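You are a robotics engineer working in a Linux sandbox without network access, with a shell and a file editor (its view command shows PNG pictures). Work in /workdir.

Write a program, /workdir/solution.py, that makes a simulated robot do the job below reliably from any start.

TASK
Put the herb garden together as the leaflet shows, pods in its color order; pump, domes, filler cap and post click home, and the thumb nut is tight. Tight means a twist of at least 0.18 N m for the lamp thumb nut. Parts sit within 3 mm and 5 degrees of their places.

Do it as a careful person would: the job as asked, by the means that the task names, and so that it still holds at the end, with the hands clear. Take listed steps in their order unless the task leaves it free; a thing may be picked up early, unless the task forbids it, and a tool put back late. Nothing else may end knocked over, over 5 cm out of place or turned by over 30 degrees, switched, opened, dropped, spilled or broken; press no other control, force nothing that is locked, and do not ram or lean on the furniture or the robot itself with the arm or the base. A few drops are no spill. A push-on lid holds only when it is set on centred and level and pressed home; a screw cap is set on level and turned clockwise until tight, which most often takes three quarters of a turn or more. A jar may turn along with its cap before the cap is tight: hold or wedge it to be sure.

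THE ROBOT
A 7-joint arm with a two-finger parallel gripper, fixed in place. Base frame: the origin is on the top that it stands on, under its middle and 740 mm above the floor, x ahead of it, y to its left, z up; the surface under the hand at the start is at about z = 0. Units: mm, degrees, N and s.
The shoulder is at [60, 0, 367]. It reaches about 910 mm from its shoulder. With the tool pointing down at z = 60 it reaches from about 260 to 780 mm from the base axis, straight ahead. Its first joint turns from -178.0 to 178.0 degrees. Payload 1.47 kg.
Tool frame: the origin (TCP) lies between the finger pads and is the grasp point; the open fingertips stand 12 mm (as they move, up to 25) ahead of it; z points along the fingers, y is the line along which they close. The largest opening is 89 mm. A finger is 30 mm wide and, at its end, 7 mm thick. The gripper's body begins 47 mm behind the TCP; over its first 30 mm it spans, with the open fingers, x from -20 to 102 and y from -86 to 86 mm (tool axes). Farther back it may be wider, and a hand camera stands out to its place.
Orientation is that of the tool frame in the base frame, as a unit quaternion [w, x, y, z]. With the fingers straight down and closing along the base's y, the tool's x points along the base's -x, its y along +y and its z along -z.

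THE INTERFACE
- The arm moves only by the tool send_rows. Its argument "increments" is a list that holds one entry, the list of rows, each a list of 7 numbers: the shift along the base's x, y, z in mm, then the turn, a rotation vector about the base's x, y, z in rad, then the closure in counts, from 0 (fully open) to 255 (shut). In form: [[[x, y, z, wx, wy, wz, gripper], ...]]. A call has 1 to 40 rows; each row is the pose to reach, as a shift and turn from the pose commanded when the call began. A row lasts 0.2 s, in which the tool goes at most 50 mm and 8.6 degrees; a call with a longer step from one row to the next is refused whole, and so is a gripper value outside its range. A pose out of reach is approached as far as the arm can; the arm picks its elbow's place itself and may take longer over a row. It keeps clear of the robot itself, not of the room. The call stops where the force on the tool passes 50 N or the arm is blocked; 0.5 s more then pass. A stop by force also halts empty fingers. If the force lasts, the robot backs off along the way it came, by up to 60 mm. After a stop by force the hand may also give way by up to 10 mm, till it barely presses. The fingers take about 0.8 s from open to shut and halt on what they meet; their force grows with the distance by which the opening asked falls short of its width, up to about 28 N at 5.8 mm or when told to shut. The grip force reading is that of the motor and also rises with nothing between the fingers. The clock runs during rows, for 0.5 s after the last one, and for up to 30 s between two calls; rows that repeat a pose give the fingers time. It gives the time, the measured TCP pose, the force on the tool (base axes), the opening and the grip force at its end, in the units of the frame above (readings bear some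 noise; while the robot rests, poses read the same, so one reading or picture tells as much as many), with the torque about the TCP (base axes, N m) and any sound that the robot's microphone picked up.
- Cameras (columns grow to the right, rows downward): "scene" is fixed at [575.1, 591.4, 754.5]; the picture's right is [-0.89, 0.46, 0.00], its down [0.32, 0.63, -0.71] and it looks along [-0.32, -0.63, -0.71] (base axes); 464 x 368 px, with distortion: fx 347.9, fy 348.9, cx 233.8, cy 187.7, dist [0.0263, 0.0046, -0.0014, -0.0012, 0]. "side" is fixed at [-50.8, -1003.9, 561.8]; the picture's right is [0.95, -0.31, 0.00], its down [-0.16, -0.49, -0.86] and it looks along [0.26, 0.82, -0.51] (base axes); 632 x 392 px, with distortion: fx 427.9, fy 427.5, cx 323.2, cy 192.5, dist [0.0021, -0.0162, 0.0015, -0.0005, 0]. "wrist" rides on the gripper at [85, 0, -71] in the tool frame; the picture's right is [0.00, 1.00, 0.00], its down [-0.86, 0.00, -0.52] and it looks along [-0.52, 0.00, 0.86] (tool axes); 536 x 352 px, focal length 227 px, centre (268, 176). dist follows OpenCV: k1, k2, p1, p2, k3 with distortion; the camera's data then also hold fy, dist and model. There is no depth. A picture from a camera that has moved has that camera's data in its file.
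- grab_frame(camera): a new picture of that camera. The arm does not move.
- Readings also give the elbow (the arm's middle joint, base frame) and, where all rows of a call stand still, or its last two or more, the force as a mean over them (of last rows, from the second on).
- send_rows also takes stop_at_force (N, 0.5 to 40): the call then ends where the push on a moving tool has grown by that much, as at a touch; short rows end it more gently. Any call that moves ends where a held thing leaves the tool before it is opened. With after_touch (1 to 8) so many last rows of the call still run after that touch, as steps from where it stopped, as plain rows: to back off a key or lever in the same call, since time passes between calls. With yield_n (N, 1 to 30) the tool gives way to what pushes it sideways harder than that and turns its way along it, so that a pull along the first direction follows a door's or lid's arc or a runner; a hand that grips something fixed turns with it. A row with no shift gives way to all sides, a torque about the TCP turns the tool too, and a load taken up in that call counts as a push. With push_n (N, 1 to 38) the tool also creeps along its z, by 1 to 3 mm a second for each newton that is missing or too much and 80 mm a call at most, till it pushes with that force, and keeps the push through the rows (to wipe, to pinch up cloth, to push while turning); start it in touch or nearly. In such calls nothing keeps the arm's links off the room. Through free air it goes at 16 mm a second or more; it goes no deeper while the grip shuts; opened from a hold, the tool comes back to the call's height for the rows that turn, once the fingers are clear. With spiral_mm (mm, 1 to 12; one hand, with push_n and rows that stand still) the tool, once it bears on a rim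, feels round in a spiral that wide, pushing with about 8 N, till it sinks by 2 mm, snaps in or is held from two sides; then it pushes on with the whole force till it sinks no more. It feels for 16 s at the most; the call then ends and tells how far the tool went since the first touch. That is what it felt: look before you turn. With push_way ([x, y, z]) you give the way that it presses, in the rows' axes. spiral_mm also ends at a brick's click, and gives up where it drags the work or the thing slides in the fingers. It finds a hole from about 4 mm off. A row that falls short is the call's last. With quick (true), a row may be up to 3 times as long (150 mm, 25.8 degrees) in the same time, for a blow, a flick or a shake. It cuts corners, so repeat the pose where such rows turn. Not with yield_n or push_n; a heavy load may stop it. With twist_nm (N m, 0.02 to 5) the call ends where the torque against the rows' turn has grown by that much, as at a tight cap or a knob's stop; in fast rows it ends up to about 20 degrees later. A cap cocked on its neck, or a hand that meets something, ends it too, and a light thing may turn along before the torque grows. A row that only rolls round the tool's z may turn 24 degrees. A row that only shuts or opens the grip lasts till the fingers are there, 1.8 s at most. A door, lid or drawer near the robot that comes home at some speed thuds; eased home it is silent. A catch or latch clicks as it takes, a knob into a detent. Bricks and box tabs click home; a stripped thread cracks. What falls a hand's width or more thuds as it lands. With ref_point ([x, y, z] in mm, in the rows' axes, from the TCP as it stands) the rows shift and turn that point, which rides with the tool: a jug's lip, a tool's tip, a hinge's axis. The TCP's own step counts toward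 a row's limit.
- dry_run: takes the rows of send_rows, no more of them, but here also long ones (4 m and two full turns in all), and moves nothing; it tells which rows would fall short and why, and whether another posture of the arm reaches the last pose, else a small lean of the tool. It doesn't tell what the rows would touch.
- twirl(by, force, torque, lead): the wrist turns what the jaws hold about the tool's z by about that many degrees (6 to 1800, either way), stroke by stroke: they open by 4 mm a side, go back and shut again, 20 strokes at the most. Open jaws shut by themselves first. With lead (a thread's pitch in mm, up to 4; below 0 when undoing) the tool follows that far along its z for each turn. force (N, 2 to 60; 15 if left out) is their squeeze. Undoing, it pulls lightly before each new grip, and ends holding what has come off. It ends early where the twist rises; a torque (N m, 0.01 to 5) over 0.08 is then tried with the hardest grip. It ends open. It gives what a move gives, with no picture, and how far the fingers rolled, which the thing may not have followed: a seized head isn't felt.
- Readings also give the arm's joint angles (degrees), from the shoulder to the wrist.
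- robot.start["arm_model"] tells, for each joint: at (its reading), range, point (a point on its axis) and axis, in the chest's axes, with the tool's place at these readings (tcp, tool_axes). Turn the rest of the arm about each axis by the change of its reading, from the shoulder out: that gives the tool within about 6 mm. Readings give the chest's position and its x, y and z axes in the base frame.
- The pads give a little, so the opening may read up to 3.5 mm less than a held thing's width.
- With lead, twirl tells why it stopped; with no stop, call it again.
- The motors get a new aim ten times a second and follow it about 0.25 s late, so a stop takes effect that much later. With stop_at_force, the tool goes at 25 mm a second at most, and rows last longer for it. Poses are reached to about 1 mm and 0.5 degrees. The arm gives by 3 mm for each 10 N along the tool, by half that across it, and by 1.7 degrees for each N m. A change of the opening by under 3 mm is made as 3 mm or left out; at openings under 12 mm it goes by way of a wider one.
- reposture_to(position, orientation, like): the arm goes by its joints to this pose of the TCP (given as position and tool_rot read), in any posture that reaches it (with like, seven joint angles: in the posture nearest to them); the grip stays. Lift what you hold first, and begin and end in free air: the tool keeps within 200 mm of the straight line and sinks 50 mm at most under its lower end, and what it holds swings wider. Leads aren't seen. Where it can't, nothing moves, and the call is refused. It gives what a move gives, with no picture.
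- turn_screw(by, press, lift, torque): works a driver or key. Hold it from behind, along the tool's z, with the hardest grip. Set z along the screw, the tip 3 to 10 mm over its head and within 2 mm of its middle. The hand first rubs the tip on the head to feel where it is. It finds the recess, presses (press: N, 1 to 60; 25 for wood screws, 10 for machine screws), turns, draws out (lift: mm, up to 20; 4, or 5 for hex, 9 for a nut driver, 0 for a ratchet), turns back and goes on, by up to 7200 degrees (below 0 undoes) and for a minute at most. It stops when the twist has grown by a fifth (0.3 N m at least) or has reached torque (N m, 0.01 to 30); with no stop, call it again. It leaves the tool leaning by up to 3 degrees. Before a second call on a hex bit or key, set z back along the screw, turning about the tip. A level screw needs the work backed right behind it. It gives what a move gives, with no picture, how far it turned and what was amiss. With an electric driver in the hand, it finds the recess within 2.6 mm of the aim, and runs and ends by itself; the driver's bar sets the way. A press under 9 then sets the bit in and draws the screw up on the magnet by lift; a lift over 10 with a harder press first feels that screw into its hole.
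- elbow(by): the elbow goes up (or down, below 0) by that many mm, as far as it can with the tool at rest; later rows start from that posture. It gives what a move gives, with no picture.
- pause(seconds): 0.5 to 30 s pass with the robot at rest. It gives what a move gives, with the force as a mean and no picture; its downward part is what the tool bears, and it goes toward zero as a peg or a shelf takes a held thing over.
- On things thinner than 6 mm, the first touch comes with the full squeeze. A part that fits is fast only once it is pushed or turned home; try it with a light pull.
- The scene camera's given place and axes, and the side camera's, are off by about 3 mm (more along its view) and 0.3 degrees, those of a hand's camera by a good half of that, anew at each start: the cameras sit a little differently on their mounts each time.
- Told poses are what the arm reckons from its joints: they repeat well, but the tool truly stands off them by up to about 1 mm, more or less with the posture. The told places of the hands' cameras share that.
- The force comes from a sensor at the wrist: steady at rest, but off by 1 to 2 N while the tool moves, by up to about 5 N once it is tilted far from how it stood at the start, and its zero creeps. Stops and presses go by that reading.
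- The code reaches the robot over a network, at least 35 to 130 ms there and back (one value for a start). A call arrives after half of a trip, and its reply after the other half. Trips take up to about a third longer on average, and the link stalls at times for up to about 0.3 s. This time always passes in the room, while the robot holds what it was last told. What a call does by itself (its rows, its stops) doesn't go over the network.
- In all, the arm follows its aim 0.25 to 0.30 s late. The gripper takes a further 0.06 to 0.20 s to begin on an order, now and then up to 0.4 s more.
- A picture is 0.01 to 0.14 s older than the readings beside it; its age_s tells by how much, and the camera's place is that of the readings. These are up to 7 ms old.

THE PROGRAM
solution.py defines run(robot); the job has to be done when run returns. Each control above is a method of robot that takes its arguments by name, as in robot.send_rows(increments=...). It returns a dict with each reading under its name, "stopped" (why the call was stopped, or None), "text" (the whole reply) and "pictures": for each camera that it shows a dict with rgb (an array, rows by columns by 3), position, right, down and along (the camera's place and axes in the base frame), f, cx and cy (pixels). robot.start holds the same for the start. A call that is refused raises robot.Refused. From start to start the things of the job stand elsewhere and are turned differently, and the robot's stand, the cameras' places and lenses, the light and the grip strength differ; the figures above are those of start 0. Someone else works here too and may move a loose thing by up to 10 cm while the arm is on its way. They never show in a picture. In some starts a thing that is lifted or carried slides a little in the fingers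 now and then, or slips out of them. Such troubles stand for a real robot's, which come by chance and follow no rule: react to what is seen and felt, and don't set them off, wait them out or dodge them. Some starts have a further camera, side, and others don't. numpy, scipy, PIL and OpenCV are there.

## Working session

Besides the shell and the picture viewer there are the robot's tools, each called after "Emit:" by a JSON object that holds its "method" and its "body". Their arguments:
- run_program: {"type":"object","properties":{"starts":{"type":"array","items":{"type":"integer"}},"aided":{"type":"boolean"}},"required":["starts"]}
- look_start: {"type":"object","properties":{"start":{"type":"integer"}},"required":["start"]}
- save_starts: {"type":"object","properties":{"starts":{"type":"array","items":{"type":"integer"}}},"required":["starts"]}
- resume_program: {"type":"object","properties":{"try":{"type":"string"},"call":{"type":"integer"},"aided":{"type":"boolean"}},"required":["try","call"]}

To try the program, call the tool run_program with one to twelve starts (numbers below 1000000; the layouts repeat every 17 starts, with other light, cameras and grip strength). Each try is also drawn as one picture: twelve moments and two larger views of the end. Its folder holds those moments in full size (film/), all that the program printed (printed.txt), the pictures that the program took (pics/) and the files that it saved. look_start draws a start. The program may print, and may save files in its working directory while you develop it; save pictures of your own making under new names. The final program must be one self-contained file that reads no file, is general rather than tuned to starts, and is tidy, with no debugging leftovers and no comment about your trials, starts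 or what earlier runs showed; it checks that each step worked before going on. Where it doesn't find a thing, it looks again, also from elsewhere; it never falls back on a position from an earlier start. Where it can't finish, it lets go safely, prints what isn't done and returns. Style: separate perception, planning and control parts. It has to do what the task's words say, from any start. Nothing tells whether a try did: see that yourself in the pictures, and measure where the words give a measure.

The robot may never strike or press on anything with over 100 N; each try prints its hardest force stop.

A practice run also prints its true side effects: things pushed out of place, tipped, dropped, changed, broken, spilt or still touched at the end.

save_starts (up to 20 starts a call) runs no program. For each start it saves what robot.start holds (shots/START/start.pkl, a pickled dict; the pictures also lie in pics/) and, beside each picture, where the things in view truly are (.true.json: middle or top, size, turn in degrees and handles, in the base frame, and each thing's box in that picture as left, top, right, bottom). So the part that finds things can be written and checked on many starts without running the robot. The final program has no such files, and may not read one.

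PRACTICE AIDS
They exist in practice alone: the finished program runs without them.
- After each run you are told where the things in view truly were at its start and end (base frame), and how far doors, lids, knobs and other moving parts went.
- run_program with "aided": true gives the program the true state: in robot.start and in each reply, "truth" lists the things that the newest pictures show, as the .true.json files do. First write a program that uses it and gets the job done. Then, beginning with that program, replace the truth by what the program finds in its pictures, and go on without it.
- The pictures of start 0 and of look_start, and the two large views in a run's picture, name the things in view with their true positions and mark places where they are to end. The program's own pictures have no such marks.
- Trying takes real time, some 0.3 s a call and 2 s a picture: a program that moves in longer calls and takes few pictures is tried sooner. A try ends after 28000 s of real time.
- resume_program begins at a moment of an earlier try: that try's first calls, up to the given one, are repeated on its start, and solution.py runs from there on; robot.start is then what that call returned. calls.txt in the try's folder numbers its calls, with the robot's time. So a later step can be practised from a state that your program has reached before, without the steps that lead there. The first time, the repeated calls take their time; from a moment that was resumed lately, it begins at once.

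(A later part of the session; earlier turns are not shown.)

```bash
cd /workdir && cat src/c_scene.py
```

```text
# ---- The whole scene --------------------------------------------------------

def table_outline(views):
    """Corners of the wooden top that the views show."""
    step, line = 10.0, np.arange(-1100.0, 1100.0, 10.0)
    places = np.stack(np.meshgrid(line, line, [0.0]), axis=-1)[:, :, 0]
    wood, seen = np.zeros((2, len(line), len(line)))
    for view in views:
        index = view.index(places)
        wood += view.fit_of(("wood",))[index]
        seen += view.open[index]
    mask = cv2.morphologyEx((wood > 0.5 * seen).astype(np.uint8), cv2.MORPH_OPEN, np.ones((5, 5), np.uint8))
    patches = cv2.findContours(mask, cv2.RETR_EXTERNAL, cv2.CHAIN_APPROX_SIMPLE)[0]
    if not patches:
        return None
    largest = max(map(cv2.contourArea, patches))
    outline = np.vstack([patch for patch in patches if cv2.contourArea(patch) > 0.25 * largest])
    return cv2.boxPoints(cv2.minAreaRect(outline)) * step + line[0]


def sides_of(corners):
    """Middle, inward normal and length of each side of a convex outline."""
    for a, b in zip(corners, np.roll(corners, 1, axis=0)):
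        normal = unit(np.array([a[1] - b[1], b[0] - a[0]]))
        yield (a + b) / 2, normal * np.sign((corners.mean(axis=0) - a) @ normal), np.linalg.norm(b - a)


class Scene:
    """What is known of the table: the fixtures, the loose parts, and the parts that are built in."""

    def __init__(self, outline):
        self.outline = outline
        self.top, self.stand = Thing(TABLE, np.eye(4)), Thing(STAND, np.eye(4))
        long_sides = sorted(sides_of(outline), key=lambda side: -side[2])[:2]
        middle, normal, _ = max(long_sides, key=lambda side: -side[0] @ side[1])
        wall = Thing(WALL, upright(*(middle + 5 * normal), 0, np.degrees(np.arctan2(normal[0], -normal[1]))))
        self.fixtures, self.loose, self.built = [self.top, self.stand, wall], [], []
        self.shunned = []       # tool poses at which something has gone wrong

    @property
    def things(self):
        return self.fixtures + self.loose + self.built

    @property
    def blinds(self):
        """The things that may hide others."""
        return [thing for thing in self.things if thing.kind not in (TABLE, WALL)]

    def without(self, part):
        """The scene less one part."""
        rest = copy.copy(self)
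        rest.loose, rest.built = ([thing for thing in things if thing is not part] for things in (self.loose, self.built))
        return rest

    def all_of(self, kind):
        return [thing for thing in self.things if thing.kind is kind]

    def loose_of(self, kind):
        return [part for part in self.loose if part.kind is kind]

    def first(self, kind):
        return next(iter(self.all_of(kind)), None)

    def lacking(self, kinds=tuple(KIT)):
        return [kind for kind in kinds if len(self.all_of(kind)) < KIT[kind]]

    def add(self, thing):
        if thing.kind is TANK:
            self.built.insert(0, thing)
        else:
            (self.loose if thing.kind.bands else self.fixtures).append(thing)
        if thing.kind is LEAFLET:
            self.fixtures.append(Thing(LEAFLET_PROP, thing.pose @ inverse(LEAFLET.stance)))

    def on_table(self, places, margin=0.0):
        """Which places lie inside the table's outline by at least the margin."""
        return np.all([(places[:, :2] - middle) @ normal > margin for middle, normal, _ in sides_of(self.outline)], axis=0)

    def vacant(self, places):
        """Those of some places that lie on the table, and that no known thing stands on."""
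        places = places[self.on_table(places, 5)]
        free = np.ones(len(places), bool)
        for thing in self.blinds:
            if thing.kind not in (RACK, HOLDER, *IN_HOLDER):
                near = free & (np.linalg.norm(places[:, :2] - thing.middle[:2], axis=1) < thing.kind.radius + 3)
                free[near] = thing.distance(places[near] + 8 * UP) > 3
        return places[free]


def credible(sighting):
    return sighting.match > 0.5 and sighting.fit.support > 0.3 and sighting.score > 1.08


def nearness(a, b):
    """Distance between two things; below 0 where they claim the same room."""
    return min(other.distance(carry(one.pose, one.kind.skin)).min() for one, other in ((a, b), (b, a)))


def gather(scene, kinds, views):
    """Looks for what the scene lacks of some kinds, standing on the table, and adds the most credible sightings."""
    sightings, added = [], []
    for kind in scene.lacking(kinds):
        sightings += search(template_of(kind), views, scene, KIT[kind] - len(scene.all_of(kind)) + 3)
    for sighting in sorted(filter(credible, sightings), key=lambda sighting: -sighting.score):
        if scene.lacking([sighting.thing.kind]) and all(nearness(sighting.thing, thing) > -2 for thing in added):
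            added.append(sighting.thing)
            scene.add(sighting.thing)


def best_of(kind, frames, views, others):
    """The one of some rough poses at which a kind lies best on the pictures' edges, with its support."""
    things = [Thing(kind, frame) for frame in frames]
    fits = [align([one], views_of(one, views), others, level_frame(one), level_doubt(one, 4, 5)) for one in things]
    return max(((fit.support, thing) for fit, thing in zip(fits, things)), key=lambda pair: pair[0], default=(0, None))


def find_rack(scene, views):
    """Finds the rack, which is as wooden as the table, by its row of dark holes."""
    holes = [hole.thing.pose[:2, 3] for hole in search(template_of(RACK_HOLE), views, scene, 14) if hole.score > 1]
    frames, pitch = [], RACK_PLACES[1] - RACK_PLACES[0]
    for a, b in itertools.combinations(holes, 2):
        if abs(np.linalg.norm(b - a) - pitch) < 4:
            heading = np.degrees(np.arctan2(*(b - a)[::-1]))
            frames += [upright(*a, 0, heading) @ upright(-x, 0) for x in RACK_PLACES[:3]]
    support, rack = best_of(RACK, frames, views, scene.blinds)
    if support > 0.3:
        scene.add(rack)


def find_holder(scene, views):
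    """Finds the gauge by its orange top, the post by its shiny top nearby, and the holder under the two."""
    best, found, post = 1.3, (), template_of(POST)
    for gauge in search(template_of(GAUGE), views, scene, 4)[:2]:
        frames = [gauge.thing.pose @ upright(0, 0, 0, yaw) @ inverse(IN_HOLDER[GAUGE]) for yaw in range(0, 360, 3)]
        places = np.array([frame[:3, 3] for frame in frames])
        matches = post.match(places, 0, post.sights(places, views, scene.blinds))
        frame = frames[matches.argmax()]
        group = [Thing(HOLDER, frame), Thing(POST, frame @ IN_HOLDER[POST]), gauge.thing]
        fit = align(group, views, scene.blinds, gauge.thing.pose, (1, 1, 0, 0, 0, 6))
        if gauge.score + matches.max() + fit.support > best:
            best, found = gauge.score + matches.max() + fit.support, group
    for thing in found:
        scene.add(thing)


def find_again(scene, group, views, held=()):
    """Follows a rigid group of things that may have been shoved some way; tells whether the views show it."""
    others = [*(thing for thing in scene.blinds if thing not in group), *held]
    centre, best, motion = pose(group[0].middle), 0.33, None
    for (x, y, _), yaw in itertools.product(grid_of(np.zeros(3), 120, 40), (0, -20, 20)):
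        start = centre @ upright(x, y, 0, yaw) @ inverse(centre)
        large = [Thing(thing.kind, start @ thing.pose) for thing in group if thing.kind.radius > 60]
        fit = align(large, views, others, level_frame(large[0]), (24, 24, 0, 0, 0, 11))
        if fit.count > 40 and fit.support > best:
            best, motion = fit.support, large[0].pose @ inverse(group[0].pose)
    for thing in group if motion is not None else ():
        thing.pose = motion @ thing.pose
    return motion is not None


def look_in_holder(scene, views):
    """Finds the gauge or the post back in the holder, wherever that has got to."""
    holder = scene.first(HOLDER)
    inside = [part for part in scene.loose if part.kind in IN_HOLDER and holder.distance(part.pose[None, :3, 3])[0] < 0]
    if find_again(scene, [holder, *inside], views):
        for kind in scene.lacking(IN_HOLDER):
            sighting = sight_again(scene, Thing(kind, holder.pose @ IN_HOLDER[kind]), views, 2.0)
            if present(sighting):
                scene.add(sighting.thing)


def rest_on_rack(scene, part, views):
    """A part that stands in one of the rack's holes stands on the rack's floor."""
    for rack in scene.all_of(RACK):
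        if part.pose[2, 3] < 1 and part.stands and rack.distance(part.pose[None, :3, 3] + 15 * UP)[0] < 0:
            part.pose = raised(part.pose, RACK_FLOOR)
            align([part], views_of(part, views), scene.blinds, level_frame(part), level_doubt(part, 5, 0))


def read_order(views, leaflet):
    """The pods' colours from left to right as the leaflet draws them, or None if they can't be made out."""
    shifts = grid_of(np.zeros(3), 7, 1.0)
    spots = carry(leaflet.pose, shifts[:, None, None] + LEAFLET_PODS[:, None] + grid_of(np.zeros(3), 2, 1.0))
    best, order = 0.45, None
    for view in views:
        index = view.index(spots)
        fits = {colour: view.fit_of((colour,))[index].mean(axis=2) for colour in POD_COLOURS}
        for colours in itertools.permutations(POD_COLOURS):
            each = np.array([fits[colour][:, place] for place, colour in enumerate(colours)])
            score = (0.5 * each.mean(axis=0) + 0.5 * np.sort(each, axis=0)[1]).max()
            if score > best:
                best, order = score, colours
    return order


def read_table(scene, views):
    """Adds to the scene what it lacks and the views show standing on the table."""
    gather(scene, LARGE, views)
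    if scene.lacking([HOLDER]):
        find_holder(scene, views)
    known = list(scene.loose)
    gather(scene, SMALL, views)
    if scene.lacking([RACK]):
        find_rack(scene, views)
    for part in scene.loose:
        if part not in known:
            rest_on_rack(scene, part, views)


# ---- Measuring again from close by ------------------------------------------

@functools.lru_cache(maxsize=None)
def fine_skin(kind):
    """Points close together on a kind, and the paint of each; the mouths of holes have none."""
    points, paints = kind.shape.skin(3.0)
    for x, y, radius, _ in kind.shape.bores:
        paints[np.hypot(points[:, 0] - x, points[:, 1] - y) < radius + 2] = None
    return points, paints


def paint_share(thing, views, others):
    """How much of what the views should show of a thing has its paints."""
    points, coats = fine_skin(thing.kind)
    every = len(points) // 1200 + 1
    points, coats, fits = carry(thing.pose, points[::every]), coats[::every], [np.zeros(1)]
    for view in views:
        shown = view.shows(points) & ~hidden_by([thing, *others], thing, points, view.eye)
        fits += [view.fit_of((coat,))[view.index(points[shown & (coats == coat)])] for coat in set(coats) - {None}]
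    return float(np.concatenate(fits).mean())


def sight_again(scene, thing, views, shift=4.0):
    """A new sighting of a thing near the place where it is known to be."""
    others, seen = [other for other in scene.blinds if other is not thing], Thing(thing.kind, thing.pose)
    fit = align([seen], views, others, level_frame(seen), level_doubt(seen, shift, shift))
    return Sighting(seen, paint_share(seen, views, others), fit)


def present(sighting):
    """Whether a sighting bears out that a thing is where it was thought to be."""
    painted = sighting.match > 0.2 or sighting.thing.kind is POST
    return painted and sighting.fit.support > (0.3 if sighting.match > 0.75 else 0.42)


def measure_garden(scene, base, point, views, held=(), shift=4.0):
    """Measures the built-in parts as one, then the base that takes the next part at a point.
    Tells whether the views bear out where they are."""
    others = [*(thing for thing in scene.blinds if thing not in scene.built), *held]
    before = [thing.pose for thing in scene.built]
    fit = align(scene.built, views, others, pose(point), (shift, shift, 0, 0, 0, shift / 3))
    if fit.support < 0.25 or fit.count < 20:
        for thing, frame in zip(scene.built, before):
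            thing.pose = frame
        return fit.count < 20
    if base is not scene.built[0]:
        align([base], views, others + scene.built, pose(point), (1, 1, 0, 0, 0, 0.4 if base.kind is DECK else 0))
    return True


def locate_garden(scene, point, views):
    """Measures the garden near a point, and seeks it round about if it is not where it was."""
    if not measure_garden(scene, scene.built[0], point, views):
        find_again(scene, scene.built, views)


def seated(scene, part, views):
    """Whether the views show a built-in part in its seat, and the deck lying level there."""
    locate_garden(scene, part.middle, views)
    if part.kind is DECK:
        seen = Thing(DECK, part.pose)
        align([seen], views, [thing for thing in scene.blinds if thing is not part], level_frame(seen), (2, 2, 4, 5, 2, 1))
        if lean_of(seen.pose) > 2.2:
            return False
    return present(sight_again(scene, part, views, 2.0))


class Load:
    """A part in the fingers: the pose at which it was gripped, and its edges as the camera saw them then."""

    def __init__(self, part, grip, view, others):
        self.kind, self.grip, self.origin, self.attempts = part.kind, grip, part.pose, 0
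        self.in_hand = self.gripped = inverse(view.tool) @ part.pose
        self.gripped[1, 3] -= (self.gripped @ grip.frame)[1, 3]
        seen = self.thing(view.tool)
        align([seen], [view], others, self._pads(view), (1.5, 0.5, 1.5, 0.5, 1.5, 0.5))
        self.likeness = likeness_of(seen, view, others)

    @staticmethod
    def _pads(view):
        """A frame between the pads whose y is the closing line and whose z points up."""
        closing = view.tool[:3, 1]
        across = unit(np.cross(closing, UP))
        return pose(carry(view.tool, (0, 0, 12)), np.c_[across, closing, np.cross(across, closing)])

    def thing(self, tool):
        return Thing(self.kind, tool @ self.in_hand)

    def follow(self, view):
        """Takes in how far the part has slid since it was gripped; a slide that hardly shows is left out."""
        seen, pads = Thing(self.likeness, view.tool @ self.in_hand @ inverse(self.gripped)), self._pads(view)
        fit = align([seen], [view], [], pads, (3, 0.4, 8, 1, 4, 0.3))
        slide, edges = seen.pose @ inverse(view.tool), Edges(view, Thing(self.likeness, view.tool), [])
        pixels = dot(view.project(carry(slide, edges.points)) - edges.pixels, edges.normals)
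        self.in_hand = self.gripped
        if fit.support > 0.3 and np.sqrt(np.mean(pixels ** 2)) > 0.6:
            ray = unit(pads[:3, 3] - view.eye)
            doubtful = np.clip(((slide @ pads)[:3, 3] - pads[:3, 3]) @ ray, -1.2, 1.2) * ray
            self.in_hand = inverse(view.tool) @ shifted(slide, -doubtful) @ view.tool @ self.gripped
```

```bash
cd /workdir && cat src/c_seek.py src/d_kin.py
```

```text
# ---- Finding a part however it has fallen -----------------------------------

class Clues:
    """Where one view shows some paints that the known things don't account for."""

    def __init__(self, view, scene, paints):
        self.view, self.eye, size = view, view.eye, view.open.shape
        pixels = np.indices(size)[::-1].reshape(2, -1).T
        rays = np.c_[(pixels - view.centre) / view.focal, np.ones(len(pixels))] @ view.camera[:3, :3].T
        over_table = scene.on_table(self.eye + rays * self.eye[2] / np.maximum(-rays[:, 2:], 1e-3)).reshape(size)
        known = np.where(over_table, view.fit_of(("lit wood",)), 1.0)
        self.depth = np.full(size, 1e4, np.float32)
        for thing in scene.blinds:
            points, coats = fine_skin(thing.kind)
            for coat in set(coats):
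                spots, layer = carry(thing.pose, points[coats == coat]), np.full(size, 1e4, np.float32)
                np.minimum.at(layer, view.index(spots), np.linalg.norm(spots - self.eye, axis=1).astype(np.float32))
                layer = cv2.erode(layer, np.ones((5, 5), np.uint8))
                nearer = layer < self.depth
                self.depth[nearer] = layer[nearer]
                known[nearer] = view.fit_of((IN_SHADE.get(coat, coat),))[nearer] if coat else 1.0
        each = np.array([view.fit_of((paint,)) * (1 - 0.7 * known) for paint in paints], np.float32)
        self.any = cv2.GaussianBlur(each.max(axis=0), (0, 0), 0.8)
        self.each = np.array([np.maximum(cv2.GaussianBlur(one, (0, 0), 0.8), 0.25 * self.any) for one in each])

    def sight(self, points):
        """The pixels that show the points, and which of the points nothing known hides."""
        index = self.view.index(points)
        return index, self.view.open[index] & (np.linalg.norm(points - self.eye, axis=-1) < self.depth[index] + 8)

    def around(self, corners):
        """How much of the paints shows just outside of the outlines of some sets of corners."""
        pixels, angles = self.view.project(corners), np.radians(np.arange(0, 360, 30))
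        outermost = (pixels @ np.array([np.cos(angles), np.sin(angles)])).argmax(axis=1)
        starts = np.take_along_axis(pixels, outermost[..., None], axis=1)
        sides = np.roll(starts, -1, axis=1) - starts
        ring = (starts + 2.5 * unit(sides[..., ::-1] * (1, -1)))[:, :, None] + sides[:, :, None] * [[0.17], [0.5], [0.83]]
        ring = np.clip(ring + 0.5, 0, self.view.size - 1).astype(int)
        lengths = np.linalg.norm(sides, axis=2) + 1e-6
        return (self.any[ring[..., 1], ring[..., 0]].mean(axis=2) * lengths).sum(axis=1) / lengths.sum(axis=1)


class Seeker:
    """Seeks a kind at any pose, by laying its paints on the clues of some views."""

    def __init__(self, scene, kind, views):
        self.scene, self.kind, self.rng = scene, kind, np.random.default_rng(len(views))
        points, coats = fine_skin(kind)
        paints = sorted(set(coats) - {None})
        counts = np.array([np.sum(coats == paint) for paint in paints]) ** 0.5
        chosen = [self.rng.choice(np.flatnonzero(coats == paint), int(90 * count / counts.sum()))
                  for paint, count in zip(paints, counts)]
        self.coats = np.concatenate([np.full(len(some), number) for number, some in enumerate(chosen)])
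        spots = points[np.concatenate(chosen)]
        self.normals = unit(np.transpose([kind.shape.distance(spots + step) - kind.shape.distance(spots - step)
                                          for step in np.eye(3)]))
        self.spots = spots - kind.middle - 0.7 * self.normals
        outermost = {int((points @ way).argmax()) for way in self.rng.normal(size=(150, 3))}
        self.corners = points[sorted(outermost)] - kind.middle
        self.clues = [Clues(view, scene, paints) for view in views]

    def hot_spots(self, centre, radius):
        """Places within a radius of a centre at which the views agree on the paints, and how well they do."""
        step = float(np.clip(radius / 70, 4, 8))
        places = grid_of(np.multiply(centre, (1, 1, 0)), radius, step)
        places, found = places[self.scene.on_table(places)], []
        for height in np.arange(6, 200, 1.5 * step):
            points, fitting, shown = places + height * UP, 0.0, 0.4
            for clues in self.clues:
                index, free = clues.sight(points)
                fitting, shown = fitting + free * clues.any[index], shown + free
            found.append(np.c_[points, fitting / shown - height / 4000][fitting > 0.2 * shown])
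        found = np.vstack(found)
        return found[:, :3], found[:, 3]

    def rate(self, turns, middles, clues):
        """How well the part fits the clues at each of some poses."""
        spots, corners = (middles[:, None] + points @ turns.transpose(0, 2, 1) for points in (self.spots, self.corners))
        normals, total, weight = self.normals @ turns.transpose(0, 2, 1), 0.0, 0.3
        for clue in clues:
            index, free = clue.sight(spots)
            facing = np.clip(dot(normals, unit(clue.eye - middles)[:, None]) + 0.2, 0, 0.7)
            shares = facing * free / facing.sum(axis=1, keepdims=True)
            seen = shares.sum(axis=1)
            total = total + (shares * clue.each[(self.coats, *index)]).sum(axis=1) - 0.6 * seen * clue.around(corners)
            weight = weight + seen
        return total / weight + np.minimum(corners[:, :, 2].min(axis=1) + 1, 0) / 25

    def climb(self, places, clues, leaning):
        """Poses near some places, at a rest or else leaning, at which the part fits the clues; best first."""
        rng, kind, tries, climbers = self.rng, self.kind, 2500, 24
        resting = np.array([rest[:3, :3] for rest in kind.rests])[rng.integers(len(kind.rests), size=tries)]
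        leans = leaning * rng.normal(size=(tries, 3)) * rng.choice((0.25, 0.6, 2.0), (tries, 1))
        yaws = rng.uniform(0, 2 * np.pi, (tries, 1)) * UP
        turns = (Rotation.from_rotvec(yaws) * Rotation.from_rotvec(leans)).as_matrix() @ resting
        handles = rng.choice(self.spots, tries) * rng.uniform(0, 1, (tries, 1))
        middles = rng.choice(places, tries) - (turns @ handles[..., None])[..., 0]
        best = np.argsort(-self.rate(turns, middles, clues))[:climbers]
        turns, middles = turns[best], middles[best]
        for size in np.geomspace(max(6, kind.radius / 5), 0.7, 26):
            steps = size * rng.normal(size=(climbers, 9, 6)) * (rng.random((climbers, 9, 6)) < 0.5)
            steps[:, 0] = 0
            spins = Rotation.from_rotvec(steps[..., 3:].reshape(-1, 3) * (leaning, leaning, 1) * 1.6 / kind.radius)
            turns = spins.as_matrix() @ np.repeat(turns, 9, axis=0)
            middles = (middles[:, None] + steps[..., :3]).reshape(-1, 3)
            ratings = self.rate(turns, middles, clues)
            best = 9 * np.arange(climbers) + ratings.reshape(climbers, 9).argmax(axis=1)
            turns, middles = turns[best], middles[best]
        frames = []
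        for number in np.argsort(-ratings[best]):
            frame = pose(middles[number], turns[number]) @ pose(-kind.middle)
            if not any(alike(kind, frame, other) for other in frames):
                frames.append(frame)
        return frames

    def judge(self, part, fit, clues, leaning):
        """A sighting, marked down if the part would float, sink into something, or lean on nothing."""
        rooms = [nearness(part, thing) for thing in self.scene.blinds if not far_apart(part, thing)] + [20.0]
        floor = carry(part.pose, fine_skin(part.kind)[0])[:, 2].min()
        doubt = np.clip(abs(min(floor, *rooms)) - 3, 0, 10) / 30 + leaning * np.clip(min(rooms), 3, 12) / 60
        fit.support *= fit.count / (fit.count + 8 * len(clues))
        return Sighting(part, self.rate(part.pose[None, :3, :3], part.middle[None], clues)[0] - doubt, fit)

    def polish(self, frame, clues, leaning):
        """The sightings that come of laying a rough pose on the edges."""
        kind, views, others = self.kind, [clue.view for clue in clues], self.scene.blinds
        part = Thing(kind, frame)
        for doubt in (3.0, 1.5) if leaning else ():
            lean = min(np.degrees(1.3 * doubt / kind.radius), 2 * doubt)
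            twist = 4 * doubt if kind is POST else lean * (kind.period > 0)
            fit = align([part], views, others, part.pose @ pose(kind.middle), (doubt, doubt, doubt, lean, lean, twist))
        found = [self.judge(part, fit, clues, True)] if leaning else []
        level = at_rest(part, self.scene)
        if level:
            found.append(self.judge(level, align([level], views, others, level_frame(level), level_doubt(level, 3, 4)),
                                    clues, False))
        return found

    def sightings(self, centre, radius, count):
        """The best sighting at each of up to so many likely places within a radius of a centre; best first."""
        places, heats = self.hot_spots(centre, radius)
        found = []
        while len(found) < count and len(places):
            hottest = places[heats.argmax()]
            near = np.linalg.norm(places - hottest, axis=1) < self.kind.radius + 15
            clues = sorted((clue for clue in self.clues if clue.sight(hottest)[1]),
                           key=lambda clue: np.linalg.norm(clue.eye - hottest))[:4]
            options = [sighting for leaning in (False, True)
                       for frame in self.climb(places[near & (heats > 0.6 * heats.max())], clues, leaning)[:6]
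                       for sighting in self.polish(frame, clues, leaning)]
            found.append(max(options, key=lambda sighting: sighting.score))
            places, heats = places[~near], heats[~near]
        return sorted(found, key=lambda sighting: -sighting.score)


def far_apart(a, b):
    return np.linalg.norm(a.middle - b.middle) > a.kind.radius + b.kind.radius + 20


def alike(kind, a, b):
    """Whether two poses of a kind are much the same."""
    middle = pose(kind.middle)
    error = inverse(a @ middle) @ b @ middle
    twist = wrap(yaw_of(error), kind.period) if kind.period else 0
    return np.linalg.norm(error[:3, 3]) < 3 and lean_of(error) < np.degrees(5 / kind.radius) and abs(twist) < 12


def at_rest(part, scene):
    """The part set level on what is under it, if it lies nearly as it would rest there; else None."""
    rest = part.kind.rests[part.rest]
    ups = [(rest @ spin)[2, :3] for spin in part.kind.spins]
    if part.kind.period == 0:
        ups = [np.r_[np.hypot(*rest[2, :2]) * unit(part.pose[2, :2]), rest[2, 2]]]
    tip = np.cross(part.pose[:3, :3] @ max(ups, key=lambda up: up @ part.pose[2, :3]), UP)
    if np.linalg.norm(tip) > min(0.2, 7 / part.kind.radius):
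        return None
    centre = level_frame(part)
    level = Thing(part.kind, centre @ pose(rot=cv2.Rodrigues(tip)[0]) @ inverse(centre) @ part.pose)
    lowest = carry(level.pose, fine_skin(part.kind)[0])[:, 2].min()
    floors = [thing.pose[2, 3] + height for thing in scene.things if not far_apart(part, thing)
              for height in FLOORS.get(thing.kind, ())]
    drop = min((lowest - floor for floor in floors), key=abs)
    return Thing(part.kind, raised(level.pose, -drop)) if abs(drop) < 8 else None


# =============================================================================
# 3. Planning
# =============================================================================

# ---- The arm ----------------------------------------------------------------

SHOULDER = np.array([60.0, 0.0, 367.0])
UPPER_ARM, ELBOW_OFFSET = 293.0, 52.5
FOREARM, FOREARM_OFFSET = 342.5, 77.5
WRIST_OFFSET, WRIST_TO_TCP = 76.0, 247.0

# The joint ranges that plans keep to, and how near to their ends a joint begins to strain.
JOINT_LOW = np.array([-170.0, -100, -100, 42, -120, -8, -165])
JOINT_HIGH = np.array([170.0, 110, 100, 179.5, 120, 165, 165])
JOINT_EASE = np.array([20.0, 20, 30, 25, 40, 20, 35])


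def dot(a, b):
    return (a * b).sum(axis=-1)


def tool_pose(place, yaw, tilt=0.0):
    """The tool pointing down with its camera looking along the yaw; a tilt swings the fingers that way."""
    return pose(place, turn("z", yaw) @ turn("y", 180 - tilt))


def forward(joints):
    """Frames of the upper arm, forearm, wrist and tool for seven joint angles."""
    q = joints
    upper = pose(SHOULDER, turn("z", q[0]) @ turn("y", q[1]) @ turn("z", q[2]))
    fore = upper @ pose((ELBOW_OFFSET, 0, UPPER_ARM), turn("y", q[3] - 180) @ turn("x", 180))
    wrist = fore @ pose((FOREARM_OFFSET, 0, FOREARM), turn("z", q[4]) @ turn("y", -q[5]))
    return upper, fore, wrist, wrist @ pose((WRIST_OFFSET, 0, WRIST_TO_TCP), turn("z", q[6]))


def postures(tool):
    """Elbow-up ways to reach a tool pose: joint angles, swivels and elbow places, by the roll of the last joint."""
    tool_x, tool_y, tool_z = tool[:3, :3].T
    roll = np.radians(np.arange(-165.0, 166.0, 3.0))[:, None]
    offset = np.cos(roll) * tool_x - np.sin(roll) * tool_y
    hinge = -np.sin(roll) * tool_x - np.cos(roll) * tool_y
    reach = tool[:3, 3] - WRIST_TO_TCP * tool_z - WRIST_OFFSET * offset - SHOULDER
    length = np.linalg.norm(reach, axis=1)
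    line = reach / length[:, None]
    by_sine = UPPER_ARM * FOREARM_OFFSET + ELBOW_OFFSET * FOREARM
    by_cosine = UPPER_ARM * FOREARM - ELBOW_OFFSET * FOREARM_OFFSET
    squares = UPPER_ARM ** 2 + ELBOW_OFFSET ** 2 + FOREARM ** 2 + FOREARM_OFFSET ** 2
    cosine = (squares - length ** 2) / (2 * np.hypot(by_sine, by_cosine))
    bend = np.arccos(np.clip(cosine, -1, 1)) - np.arctan2(by_sine, by_cosine)
    s, c = np.sin(bend), np.cos(bend)
    a = (UPPER_ARM + FOREARM_OFFSET * s - FOREARM * c) / length
    b = (ELBOW_OFFSET + FOREARM_OFFSET * c + FOREARM * s) / length
    top = unit(UP - line[:, 2:] * line)
    side = np.cross(line, top)
    share = np.hypot(dot(top, hinge), dot(side, hinge))
    needed = (s * b - c * a) * dot(line, hinge) / ((c * b + s * a) * np.maximum(share, 1e-9))
    middle, spread = np.arctan2(dot(side, hinge), dot(top, hinge)), np.arccos(np.clip(needed, -1, 1))
    one, other = wrap(middle + spread, 2 * np.pi), wrap(middle - spread, 2 * np.pi)
    swivel = np.where(np.abs(one) < np.abs(other), one, other)
    out = np.cos(swivel)[:, None] * top + np.sin(swivel)[:, None] * side
    upper, across = a[:, None] * line + b[:, None] * out, b[:, None] * line - a[:, None] * out
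    fore, fore_across = s[:, None] * across - c[:, None] * upper, c[:, None] * across + s[:, None] * upper
    sign = np.where(dot(upper[:, :2], across[:, :2]) >= 0, 1.0, -1.0)
    q1 = np.arctan2(sign * upper[:, 1], sign * upper[:, 0])
    q2 = sign * np.arccos(np.clip(upper[:, 2], -1, 1))
    pitch_axis = np.c_[-np.sin(q1), np.cos(q1), 0 * q1]
    q3 = np.arctan2(dot(across, pitch_axis), dot(across, np.cross(pitch_axis, upper)))
    q6 = np.arctan2(dot(offset, fore), fore @ tool_z)
    rolled = np.cos(q6)[:, None] * offset - np.sin(q6)[:, None] * tool_z
    q5 = np.arctan2(dot(rolled, np.cross(fore, fore_across)), dot(rolled, fore_across))
    joints = np.degrees(np.c_[q1, q2, q3, np.pi - bend, q5, q6, roll])
    real = (np.abs(cosine) < 1) & (np.abs(needed) < 1)
    return joints[real], np.degrees(swivel[real]), (SHOULDER + UPPER_ARM * upper + ELBOW_OFFSET * across)[real]


def squeeze(room, ease):
    """Cost of having little room: 0 with as much as the ease, 1 with none, infinite with less."""
    return np.where(room < 0, np.inf, np.maximum(1 - room / ease, 0) ** 2)


def easiest_posture(tool):
    """Strain and joint angles of the easiest way to reach a tool pose; the strain is infinite out of reach."""
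    joints, swivels, elbows = postures(tool)
    if not len(joints):
        return np.inf, None
    to_elbow, to_pole = (elbows - SHOULDER)[:, :2], POLE - SHOULDER[:2]
    nearest = np.clip(to_elbow @ to_pole / np.maximum(dot(to_elbow, to_elbow), 1), 0, 1)[:, None] * to_elbow
    strains = squeeze(np.minimum(joints - JOINT_LOW, JOINT_HIGH - joints), JOINT_EASE).sum(axis=1)
    strains += 1.5 * squeeze(np.linalg.norm(nearest - to_pole, axis=1) - 105, 60) + (swivels / 35) ** 2
    strains += (joints[:, 2] / 170) ** 2 + (joints[:, 4] / 140) ** 2
    strains[np.abs(swivels) > 55] = np.inf
    return strains.min(), joints[strains.argmin()]


def arm_balls(joints):
    """Middles and radii of balls that cover the arm from the elbow to the gripper."""
    _, fore, wrist, _ = forward(joints)
    middles = np.vstack([carry(fore, [(0, 0, 0), (77, 0, 110), (77, 0, 190), (77, 0, 270)]),
                         carry(wrist, [(0, 0, 0), (76, 0, 0), (76, 0, 55)])])
    return middles, np.array([60, 48, 48, 48, 54, 50, 44])
```

```bash
cd /workdir && cat src/e_plan.py
```

```text
# ---- Keeping clear ----------------------------------------------------------

def gap(a, b, limit):
    """Distance between two things, as far as it is below the limit; below 0 where they overlap."""
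    if np.linalg.norm(a.middle - b.middle) > a.kind.radius + b.kind.radius + limit:
        return limit
    for one, other in ((a, b), (b, a)):
        if one.kind.radius < 400:
            points = carry(inverse(other.pose) @ one.pose, one.kind.skin)
            points = points[((points > other.kind.low - limit) & (points < other.kind.high + limit)).all(axis=1)]
            if len(points):
                limit = max(min(limit, other.kind.shape.distance(points).min()), -3.0)
    return limit


class Hand:
    """The gripper at some opening, and the kind that it holds at some pose in the tool's frame."""

    def __init__(self, opening, kind=None, in_hand=None):
        self.opening, self.kind, self.in_hand = opening, kind, in_hand

    def gaps(self, tool, things, limit):
        """How far the gripper (first row) and what it holds (second row) are from each of the things."""
        bodies = [Thing(gripper_kind(round(self.opening)), tool)]
        if self.kind:
            bodies.append(Thing(self.kind, tool @ self.in_hand))
        return np.array([[gap(body, thing, limit) for thing in things] for body in bodies])


def arm_gap(joints, things, limit=45.0):
    """Distance of the arm from the things, as far as it is below the limit."""
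    middles, radii = arm_balls(joints)
    for thing in things:
        points = carry(inverse(thing.pose), middles)
        beyond = np.maximum(thing.kind.low - points, points - thing.kind.high).max(axis=1)
        if (beyond - radii).min() < limit:
            limit = min(limit, (thing.kind.shape.distance(points) - radii).min())
    return limit


def strain_at(tool, opening, things, touching=()):
    """How awkward a pose is for the arm and the empty gripper; it may come very near to what it is touching."""
    strain, joints = easiest_posture(tool)
    if np.isfinite(strain):
        gaps = Hand(opening).gaps(tool, things, 16)[0]
        touched = np.array([thing in touching for thing in things])
        strain += squeeze(gaps[touched] - 0.3, 1e-6).sum() + 2 * squeeze(gaps[~touched] - 3, 13).sum()
    if np.isfinite(strain):
        strain += squeeze(arm_gap(joints, things) - 5, 35)
    return float(strain)


def between(start, goal, step, degrees=7.0):
    """Poses along the straight way from one pose to another, without the first."""
    shift, spin = goal[:3, 3] - start[:3, 3], rotvec(goal[:3, :3] @ start[:3, :3].T)
    count = int(max(np.linalg.norm(shift) / step, np.degrees(np.linalg.norm(spin)) / degrees)) + 1
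    return [pose(start[:3, 3] + share * shift, cv2.Rodrigues(share * spin)[0] @ start[:3, :3])
            for share in np.arange(1, count + 1) / count]


def leaves_freely(corners, hand, things):
    """Whether a way that begins among things comes no nearer to any of them than it must."""
    first = hand.gaps(corners[0], things, 5)
    needed = np.where(first < -2, -np.inf, np.minimum(first - 0.8, 4))
    for start, goal in zip(corners, corners[1:]):
        strain, joints = easiest_posture(goal)
        if not np.isfinite(strain) or arm_gap(joints, things) < 5:
            return False
        if any((hand.gaps(tool, things, 5) < needed).any() for tool in between(start, goal, 12)):
            return False
    return True


def way_out(tool, height, hand, things):
    """Corners of a way from a pose among things up into free air: straight up, or else first aside."""
    ways = [[height * UP], [-height * tool[:3, 2] / max(-tool[2, 2], 0.6)]]
    for lift, heading in itertools.product((14, 32), range(0, 360, 45)):
        aside = 40 * turn("z", heading)[:, 0]
        ways.append([lift * UP, lift * UP + aside, height * UP + aside])
    return first_free([[shifted(tool, offset) for offset in way] for way in ways], tool, hand, things)


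def first_free(ways, tool, hand, things):
    """The first of some ways that leads freely from a pose into free air; None if none does."""
    return next((way for way in ways
                 if hand.gaps(way[-1], things, 10).min() > 6 and leaves_freely([tool, *way], hand, things)), None)


def way_from_under(part, things, height):
    """Poses that lead a part out from under something that overhangs it; none if it can be lifted straight up."""
    things = [thing for thing in things if thing.kind is not TABLE and gap(part, thing, 160) < 160]

    def pose_of(cell):
        x, y, z, spin = np.multiply(cell, (14, 14, 12.5, 5))
        return pose(part.pose[:3, 3] + (x, y, z), turn("z", spin) @ part.pose[:3, :3])

    @functools.lru_cache(maxsize=None)
    def room(cell):
        moved = Thing(part.kind, pose_of(cell))
        return min((gap(moved, thing, 16) for thing in things), default=16)

    top = int(height / 12.5)
    if min(room((0, 0, z, 0)) for z in range(1, top + 1)) > min(3, room((0, 0, 0, 0)) - 0.8):
        return []
    moves = [move for move in itertools.product((-1, 0, 1), repeat=4) if np.abs(move).sum() == 1]
    queue, seen = [(0, 0, [(0, 0, 1, 0)])], set()
    while queue and len(seen) < 6000:
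        cells = heapq.heappop(queue)[-1]
        if cells[-1][2] == top:
            return [pose_of(np.add(a, b) / 2) for a, b in zip([cells[0], *cells], [*cells, cells[-1]])]
        for cell in {tuple(np.add(cells[-1], move).tolist()) for move in moves} - seen:
            seen.add(cell)
            if cell[2] > 0 and room(cell) > 4:
                heapq.heappush(queue, (-int(min(room(cell), 13)), len(cells) - 2 * cell[2], [*cells, cell]))
    return []


# ---- Routes through free air ------------------------------------------------

HIGH_UP = 320.0     # a height at which the open hand is over everything


def to_polar(tool, roll):
    """A tool pose as bearing, range, height, twist and two leans about the arm's base; the twist lies near the roll."""
    x, y, z = tool[:3, 3] - SHOULDER * (1, 1, 0)
    bearing = np.degrees(np.arctan2(y, x))
    local = turn("z", -bearing) @ tool[:3, :3]
    lean = unit(np.cross(-UP, local[:, 2])) * np.arccos(np.clip(-local[2, 2], -1, 1))
    level = cv2.Rodrigues(-lean)[0] @ local
    twist = roll + wrap(-np.degrees(np.arctan2(level[1, 0], level[0, 0])) - roll)
    return np.array([bearing, np.hypot(x, y), z, twist, *np.degrees(lean[:2])])


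def from_polar(polar):
    bearing, radius, z, twist, *lean = polar
    local = nudge((radius, 0, z, *lean, 0)) @ tool_pose((0, 0, 0), 180 - twist)
    return upright(SHOULDER[0], SHOULDER[1], 0, bearing) @ local


def posture_near(polar):
    """Joint angles for a polar pose, moved in or out as little as is needed to reach it with ease."""
    for shift in (0, -25, 25, -50, 50, -90, 90, -140):
        strain, joints = easiest_posture(from_polar(polar + (0, shift, 0, 0, 0, 0)))
        if strain < 1.5:
            return joints
    return None


def joint_line(start, goal):
    """Postures along the straight way between two, without the first."""
    levers = np.array([600, 600, 300, 400, 200, 200, 200])
    count = int(np.linalg.norm(np.radians(goal - start) * levers) / 25) + 1
    return [start + (goal - start) * k / count for k in range(1, count + 1)]


def detours(first, last):
    """Polar poses to pass between two ends, ever higher and wider round the arm's column."""
    low = min(first[2], last[2])
    options = itertools.product(range(0, int(max(540 - low, 1)), 40), (0, 70, 150), (None, 0, 1))
    for climb, bulge, turning in sorted(options, key=lambda o: o[0] + o[1] + 60 * (o[2] is not None)):
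        above = [np.r_[end[:2], max(end[2], low + climb), end[3:]] for end in (first, last)]
        out = [np.r_[end[0], max(end[1], min(end[1] + bulge, 480)), end[2:]] for end in above]
        across = list(out)
        if turning is not None:
            across.insert(1, np.r_[out[turning][:3], out[1 - turning][3:]])
        corners = [first, above[0], *across, above[1], last]
        vias = [a + (b - a) * share for a, b in zip(corners, corners[1:]) if np.abs(b - a).max() > 8
                for share in span(0, 1, 75 / max(abs(b[0] - a[0]), 1))[1:]]
        yield vias[:-1]


def route(joints, goal, hand, things):
    """Postures that lead through free air to a tool pose, as low as is safe; None if there are none."""
    strain, final = easiest_posture(goal)
    if not np.isfinite(strain):
        return None
    start = forward(joints)[3]
    ends = [(tool[:3, 3], hand.gaps(tool, things, 25).min(), arm_gap(angles, things))
            for tool, angles in ((start, joints), (goal, final))]

    def shortfall(stations, worst):
        """By how much a route falls short of the room that it should have; gives up beyond the worst."""
        passed = [angles for a, b in zip([joints, *stations], stations) for angles in joint_line(a, b)]
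        short = 0.0
        for angles in passed[3::4] + passed[1::4] + passed[::2]:
            tool = forward(angles)[3]
            wanted = min(22, *(room - 1.5 + 0.15 * np.linalg.norm(tool[:3, 3] - place) for place, room, _ in ends))
            room = hand.gaps(tool, things, 25).min()
            if room < min(wanted, 5) or arm_gap(angles, things) < min(8, ends[0][2] - 2, ends[1][2] - 2):
                return np.inf
            short = max(short, wanted - room)
            if short >= worst:
                break
        return short

    best, worst = None, np.inf
    for number, vias in enumerate(detours(to_polar(start, joints[6]), to_polar(goal, final[6]))):
        stations = [*map(posture_near, vias), final]
        short = shortfall(stations, worst) if all(angles is not None for angles in stations) else np.inf
        if short < worst:
            best, worst = stations, short
        if worst <= max(0, number - 30) / 6:
            break
    return best


def way_to_ease(joints, hand, things):
    """Tool poses that lead high up and well out from the column, where an arm that has wound itself up eases."""
    first = to_polar(forward(joints)[3], joints[6])
    for bearing in first[0] + np.array([0, -30, 30, -60, 60]):
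        corners = [first, *(np.array([bearing, 470, HIGH_UP, share * first[3], 0, 0]) for share in (1, 0.3))]
        tools = [from_polar(a + (b - a) * share) for a, b in zip(corners, corners[1:]) for share in span(0, 1, 0.05)[1:]]
        if all(hand.gaps(tool, things, 10).min() > 8 for tool in tools):
            return tools
    return []


# ---- Grips ------------------------------------------------------------------

FULL_OPENING = 88.0
LIFT = 85.0         # how high a part is lifted before it travels

# Where a part that would hide its seat from the camera waits instead, from the place over the seat.
PEEKS = {DECK: ((0, 70, 15), (0, -85, 15)), LAMP: ((45, 0, 5), (-45, 0, 5))}


class Grip:
    """A way to hold a kind: the tool's pose in the kind's frame, the width between the jaws, and its drawback."""

    def __init__(self, frame, width, drawback):
        self.frame, self.width, self.drawback = frame, width, drawback
        self.wide, self.loose = min(width + 16, FULL_OPENING), width + 8


@functools.lru_cache(maxsize=None)
def grips_of(kind, tilts, spares=False):
    """Grips on a kind's bands with the tool tilted about its closing line."""
    grips = []
    for (heading, width, x, y, low, high), tilt in itertools.product([*kind.bands, *kind.spares * spares], tilts):
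        half, tip, steep = (high - low) / 2, fingertip(width), abs(tilt) > 40
        band = np.c_[np.full(21, x), np.full(21, y), np.linspace(low, high, 21)]
        depths = np.arange(max(half, 12 * steep), -half, -2.5)[:5]
        for side, depth in itertools.product((0, -7, 7) if tilt else (0,), depths):
            frame = tool_pose(band[10], heading, tilt) @ pose((-side, 0, depth - tip))
            on_pad = carry(inverse(frame), band)
            share = np.mean((np.abs(on_pad[:, 0]) < 13) & (on_pad[:, 2] < tip + 0.1))
            jaws = Thing(gripper_kind(width + 2), frame)
            if 2 * half * share >= 5 and gap(jaws, Thing(kind, np.eye(4)), 2) > 0.5:
                grips.append(Grip(frame, width, 2.5 * (1 - share) ** 2 + abs(side) / 40 + steep * max(7 - depth, 0) / 8))
    return grips + end_grips(kind) * spares


def end_grips(kind):
    """Grips from end to end on a short round kind, for when it has rolled up against something."""
    length, grips = round(kind.high[2] - kind.low[2]), []
    for heading, side, depth in itertools.product((0, 180), (0, -7, 7), (7, 2)) if kind.period == 0 and length < 70 else ():
        frame = pose(kind.middle, turn("x", 90)) @ tool_pose((0, 0, 0), heading) @ pose((side, 0, depth - fingertip(length)))
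        grips.append(Grip(frame, length, 2 + abs(side) / 20 + (7 - depth) / 10))
    return grips


def slant_cost(tool):
    """Cost of the tool's slant; infinite if it is too flat or its jaws don't close on a nearly level line."""
    slant, cant = 180 - lean_of(tool), abs(tool[2, 1])
    return 0.2 * (slant > 3) + (slant / 42) ** 2 + 15 * cant ** 2 if slant < 63 and cant < 0.27 else np.inf


def least_slant(frame, kind, hold):
    """The least slant cost of a tool pose (hold) in the frame of a kind."""
    return min(slant_cost(frame @ spin @ hold) for spin in kind.spins)


class Stop:
    """A tool pose among things, as one of a thing's like poses gives it, with the ways in and out."""

    def __init__(self, strain, spin, tool):
        self.strain, self.spin, self.tool = strain, spin, tool
        self.way_out = self.way_in = None

    def strain_of_ways(self):
        return 0.6 * max(easiest_posture(way[-1])[0] for way in (self.way_in, self.way_out))


def stops_at(scene, frame, kind, hold, openings, touching, bound=np.inf):
    """Stops for a tool pose (hold) in the frame of a kind, turned in all ways that leave it the same; best first."""
    stops = []
    for spin in kind.spins:
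        tool = frame @ spin @ hold
        cost = slant_cost(tool) + 2.5 * sum(close(tool, shunned, 40) for shunned in scene.shunned)
        strain = easiest_posture(tool)[0] if cost < bound else np.inf
        for opening in openings:
            if cost + strain < bound:
                strain = max(strain, strain_at(tool, opening, scene.things, touching))
        if cost + strain < bound:
            stops.append(Stop(cost + strain, spin, tool))
    return sorted(stops, key=lambda stop: stop.strain)


def plan_pick(scene, part, grip, escape=(), bound=np.inf):
    """The best stop for taking a part, which the scene leaves out, with a grip; None if there is none."""
    others, load = scene.things, Hand(grip.width, part.kind, inverse(grip.frame))
    touching = [thing for thing in others if gap(part, thing, 4) < 3]
    for stop in stops_at(scene, part.pose, part.kind, grip.frame, (grip.wide, grip.width), touching, bound)[:4]:
        if escape:
            stop.way_out = first_free([[frame @ stop.spin @ grip.frame for frame in escape]], stop.tool, load, others)
        else:
            stop.way_out = way_out(stop.tool, LIFT, load, others)
        stop.way_in = stop.way_out and way_out(stop.tool, 65, Hand(grip.wide), [*others, part])
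        if stop.way_in:
            stop.strain += 0.3 * (len(stop.way_in) - 1) + stop.strain_of_ways()
            return stop
    return None


def plan_put(scene, kind, grip, target, bound=np.inf):
    """The best stop for setting a held kind down at a target; None if there is none."""
    things, load = scene.things, Hand(grip.width, kind, inverse(grip.frame))
    untouched = [thing for thing in things if thing not in target.touching]
    for stop in stops_at(scene, target.pose, kind, grip.frame, (grip.loose, grip.width), target.touching, bound)[:4]:
        over = raised(stop.tool, target.hover)
        ways = [[over, shifted(over, target.pose[:3, :3] @ aside)] for aside in PEEKS.get(kind, ())] + [[over]]
        stop.way_in = next((way for way in ways if leaves_freely([stop.tool, *way], load, untouched)), None)
        if stop.way_in:
            stop.way_out = way_out(stop.tool, 72, Hand(grip.loose), [*things, Thing(kind, target.pose)])
            if stop.way_out:
                stop.strain += stop.strain_of_ways()
                return stop
    return None


class Target:
    """A pose at which to set a part down, what it touches there, and how high it hovers first."""

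    def __init__(self, frame, touching, hover, is_seat):
        self.pose, self.touching, self.hover, self.is_seat = frame, touching, hover, is_seat


class Transfer:
    """How to bring a part to a target in one grip."""

    def __init__(self, part, grip, pick, target, put):
        self.part, self.grip, self.pick, self.target = part, grip, pick, target
        self.strain = grip.drawback + pick.strain + put.strain


def plan_transfer(scene, part, grips, targets, bound=np.inf):
    """The least awkward transfer of a part to one of the targets, if one is under the bound."""
    if not targets:
        return None
    best, scene = None, scene.without(part)
    escape = way_from_under(part, scene.things, LIFT + 45)
    floors = [[least_slant(frame, part.kind, grip.frame) for frame in (part.pose, targets[0].pose)] for grip in grips]
    for grip, (picking, putting) in sorted(zip(grips, floors), key=lambda pair: pair[0].drawback + sum(pair[1])):
        if grip.drawback + picking + putting >= bound:
            break
        pick = plan_pick(scene, part, grip, escape, bound - grip.drawback - putting)
        for target in targets if pick else ():
            put = plan_put(scene, part.kind, grip, target, bound - grip.drawback - pick.strain)
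            if put and grip.drawback + pick.strain + put.strain < bound:
                best = Transfer(part, grip, pick, target, put)
                bound = best.strain - 0.15
    return best


# ---- Views ------------------------------------------------------------------

CAMERA_PLACE = np.array([85.0, 0.0, -71.0])
CLEAR_SIGHT = unit(np.array([-0.3, 0.0, 0.95]))     # a line of sight that passes the fingers, in the tool's frame
LOOK_DOWN = -21.0                                   # the tilt at which that line is about plumb


def viewing_pose(point, distance, yaw, tilt):
    """The tool pose from which the camera sees a point at a distance."""
    return tool_pose(point, yaw, tilt) @ pose(-CAMERA_PLACE - distance * CLEAR_SIGHT)


def survey_ring(radius, height, bearings, side):
    """Tool poses that look down on a circle round the arm, with the camera turned to one side."""
    return [viewing_pose(SHOULDER * (1, 1, 0) + radius * turn("z", bearing)[:, 0], height, bearing + side, LOOK_DOWN)
            for bearing in bearings]


def plan_view(point, distance, things, yaws, tilts, subject=()):
    """The easiest pose from which a point is in clear sight; None if there is none."""
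    best, bound = None, np.inf
    for extra, tilt, yaw in itertools.product((0, 50, 110), tilts, yaws):
        drawback = extra / 100 + abs(tilt - tilts[0]) / 40
        tool = viewing_pose(point, distance + extra, yaw, tilt)
        strain, joints = easiest_posture(tool)
        if strain + drawback >= bound or arm_gap(joints, things) < 20:
            continue
        hidden = any(thing.hides(np.array([point]), carry(tool, CAMERA_PLACE), 6)[0]
                     for thing in things if thing not in subject and thing.distance(np.array([point]))[0] > 8)
        if strain + drawback + 2 * hidden < bound and Hand(FULL_OPENING).gaps(tool, things, 30).min() > 25:
            best, bound = tool, strain + drawback + 2 * hidden
    return best
```

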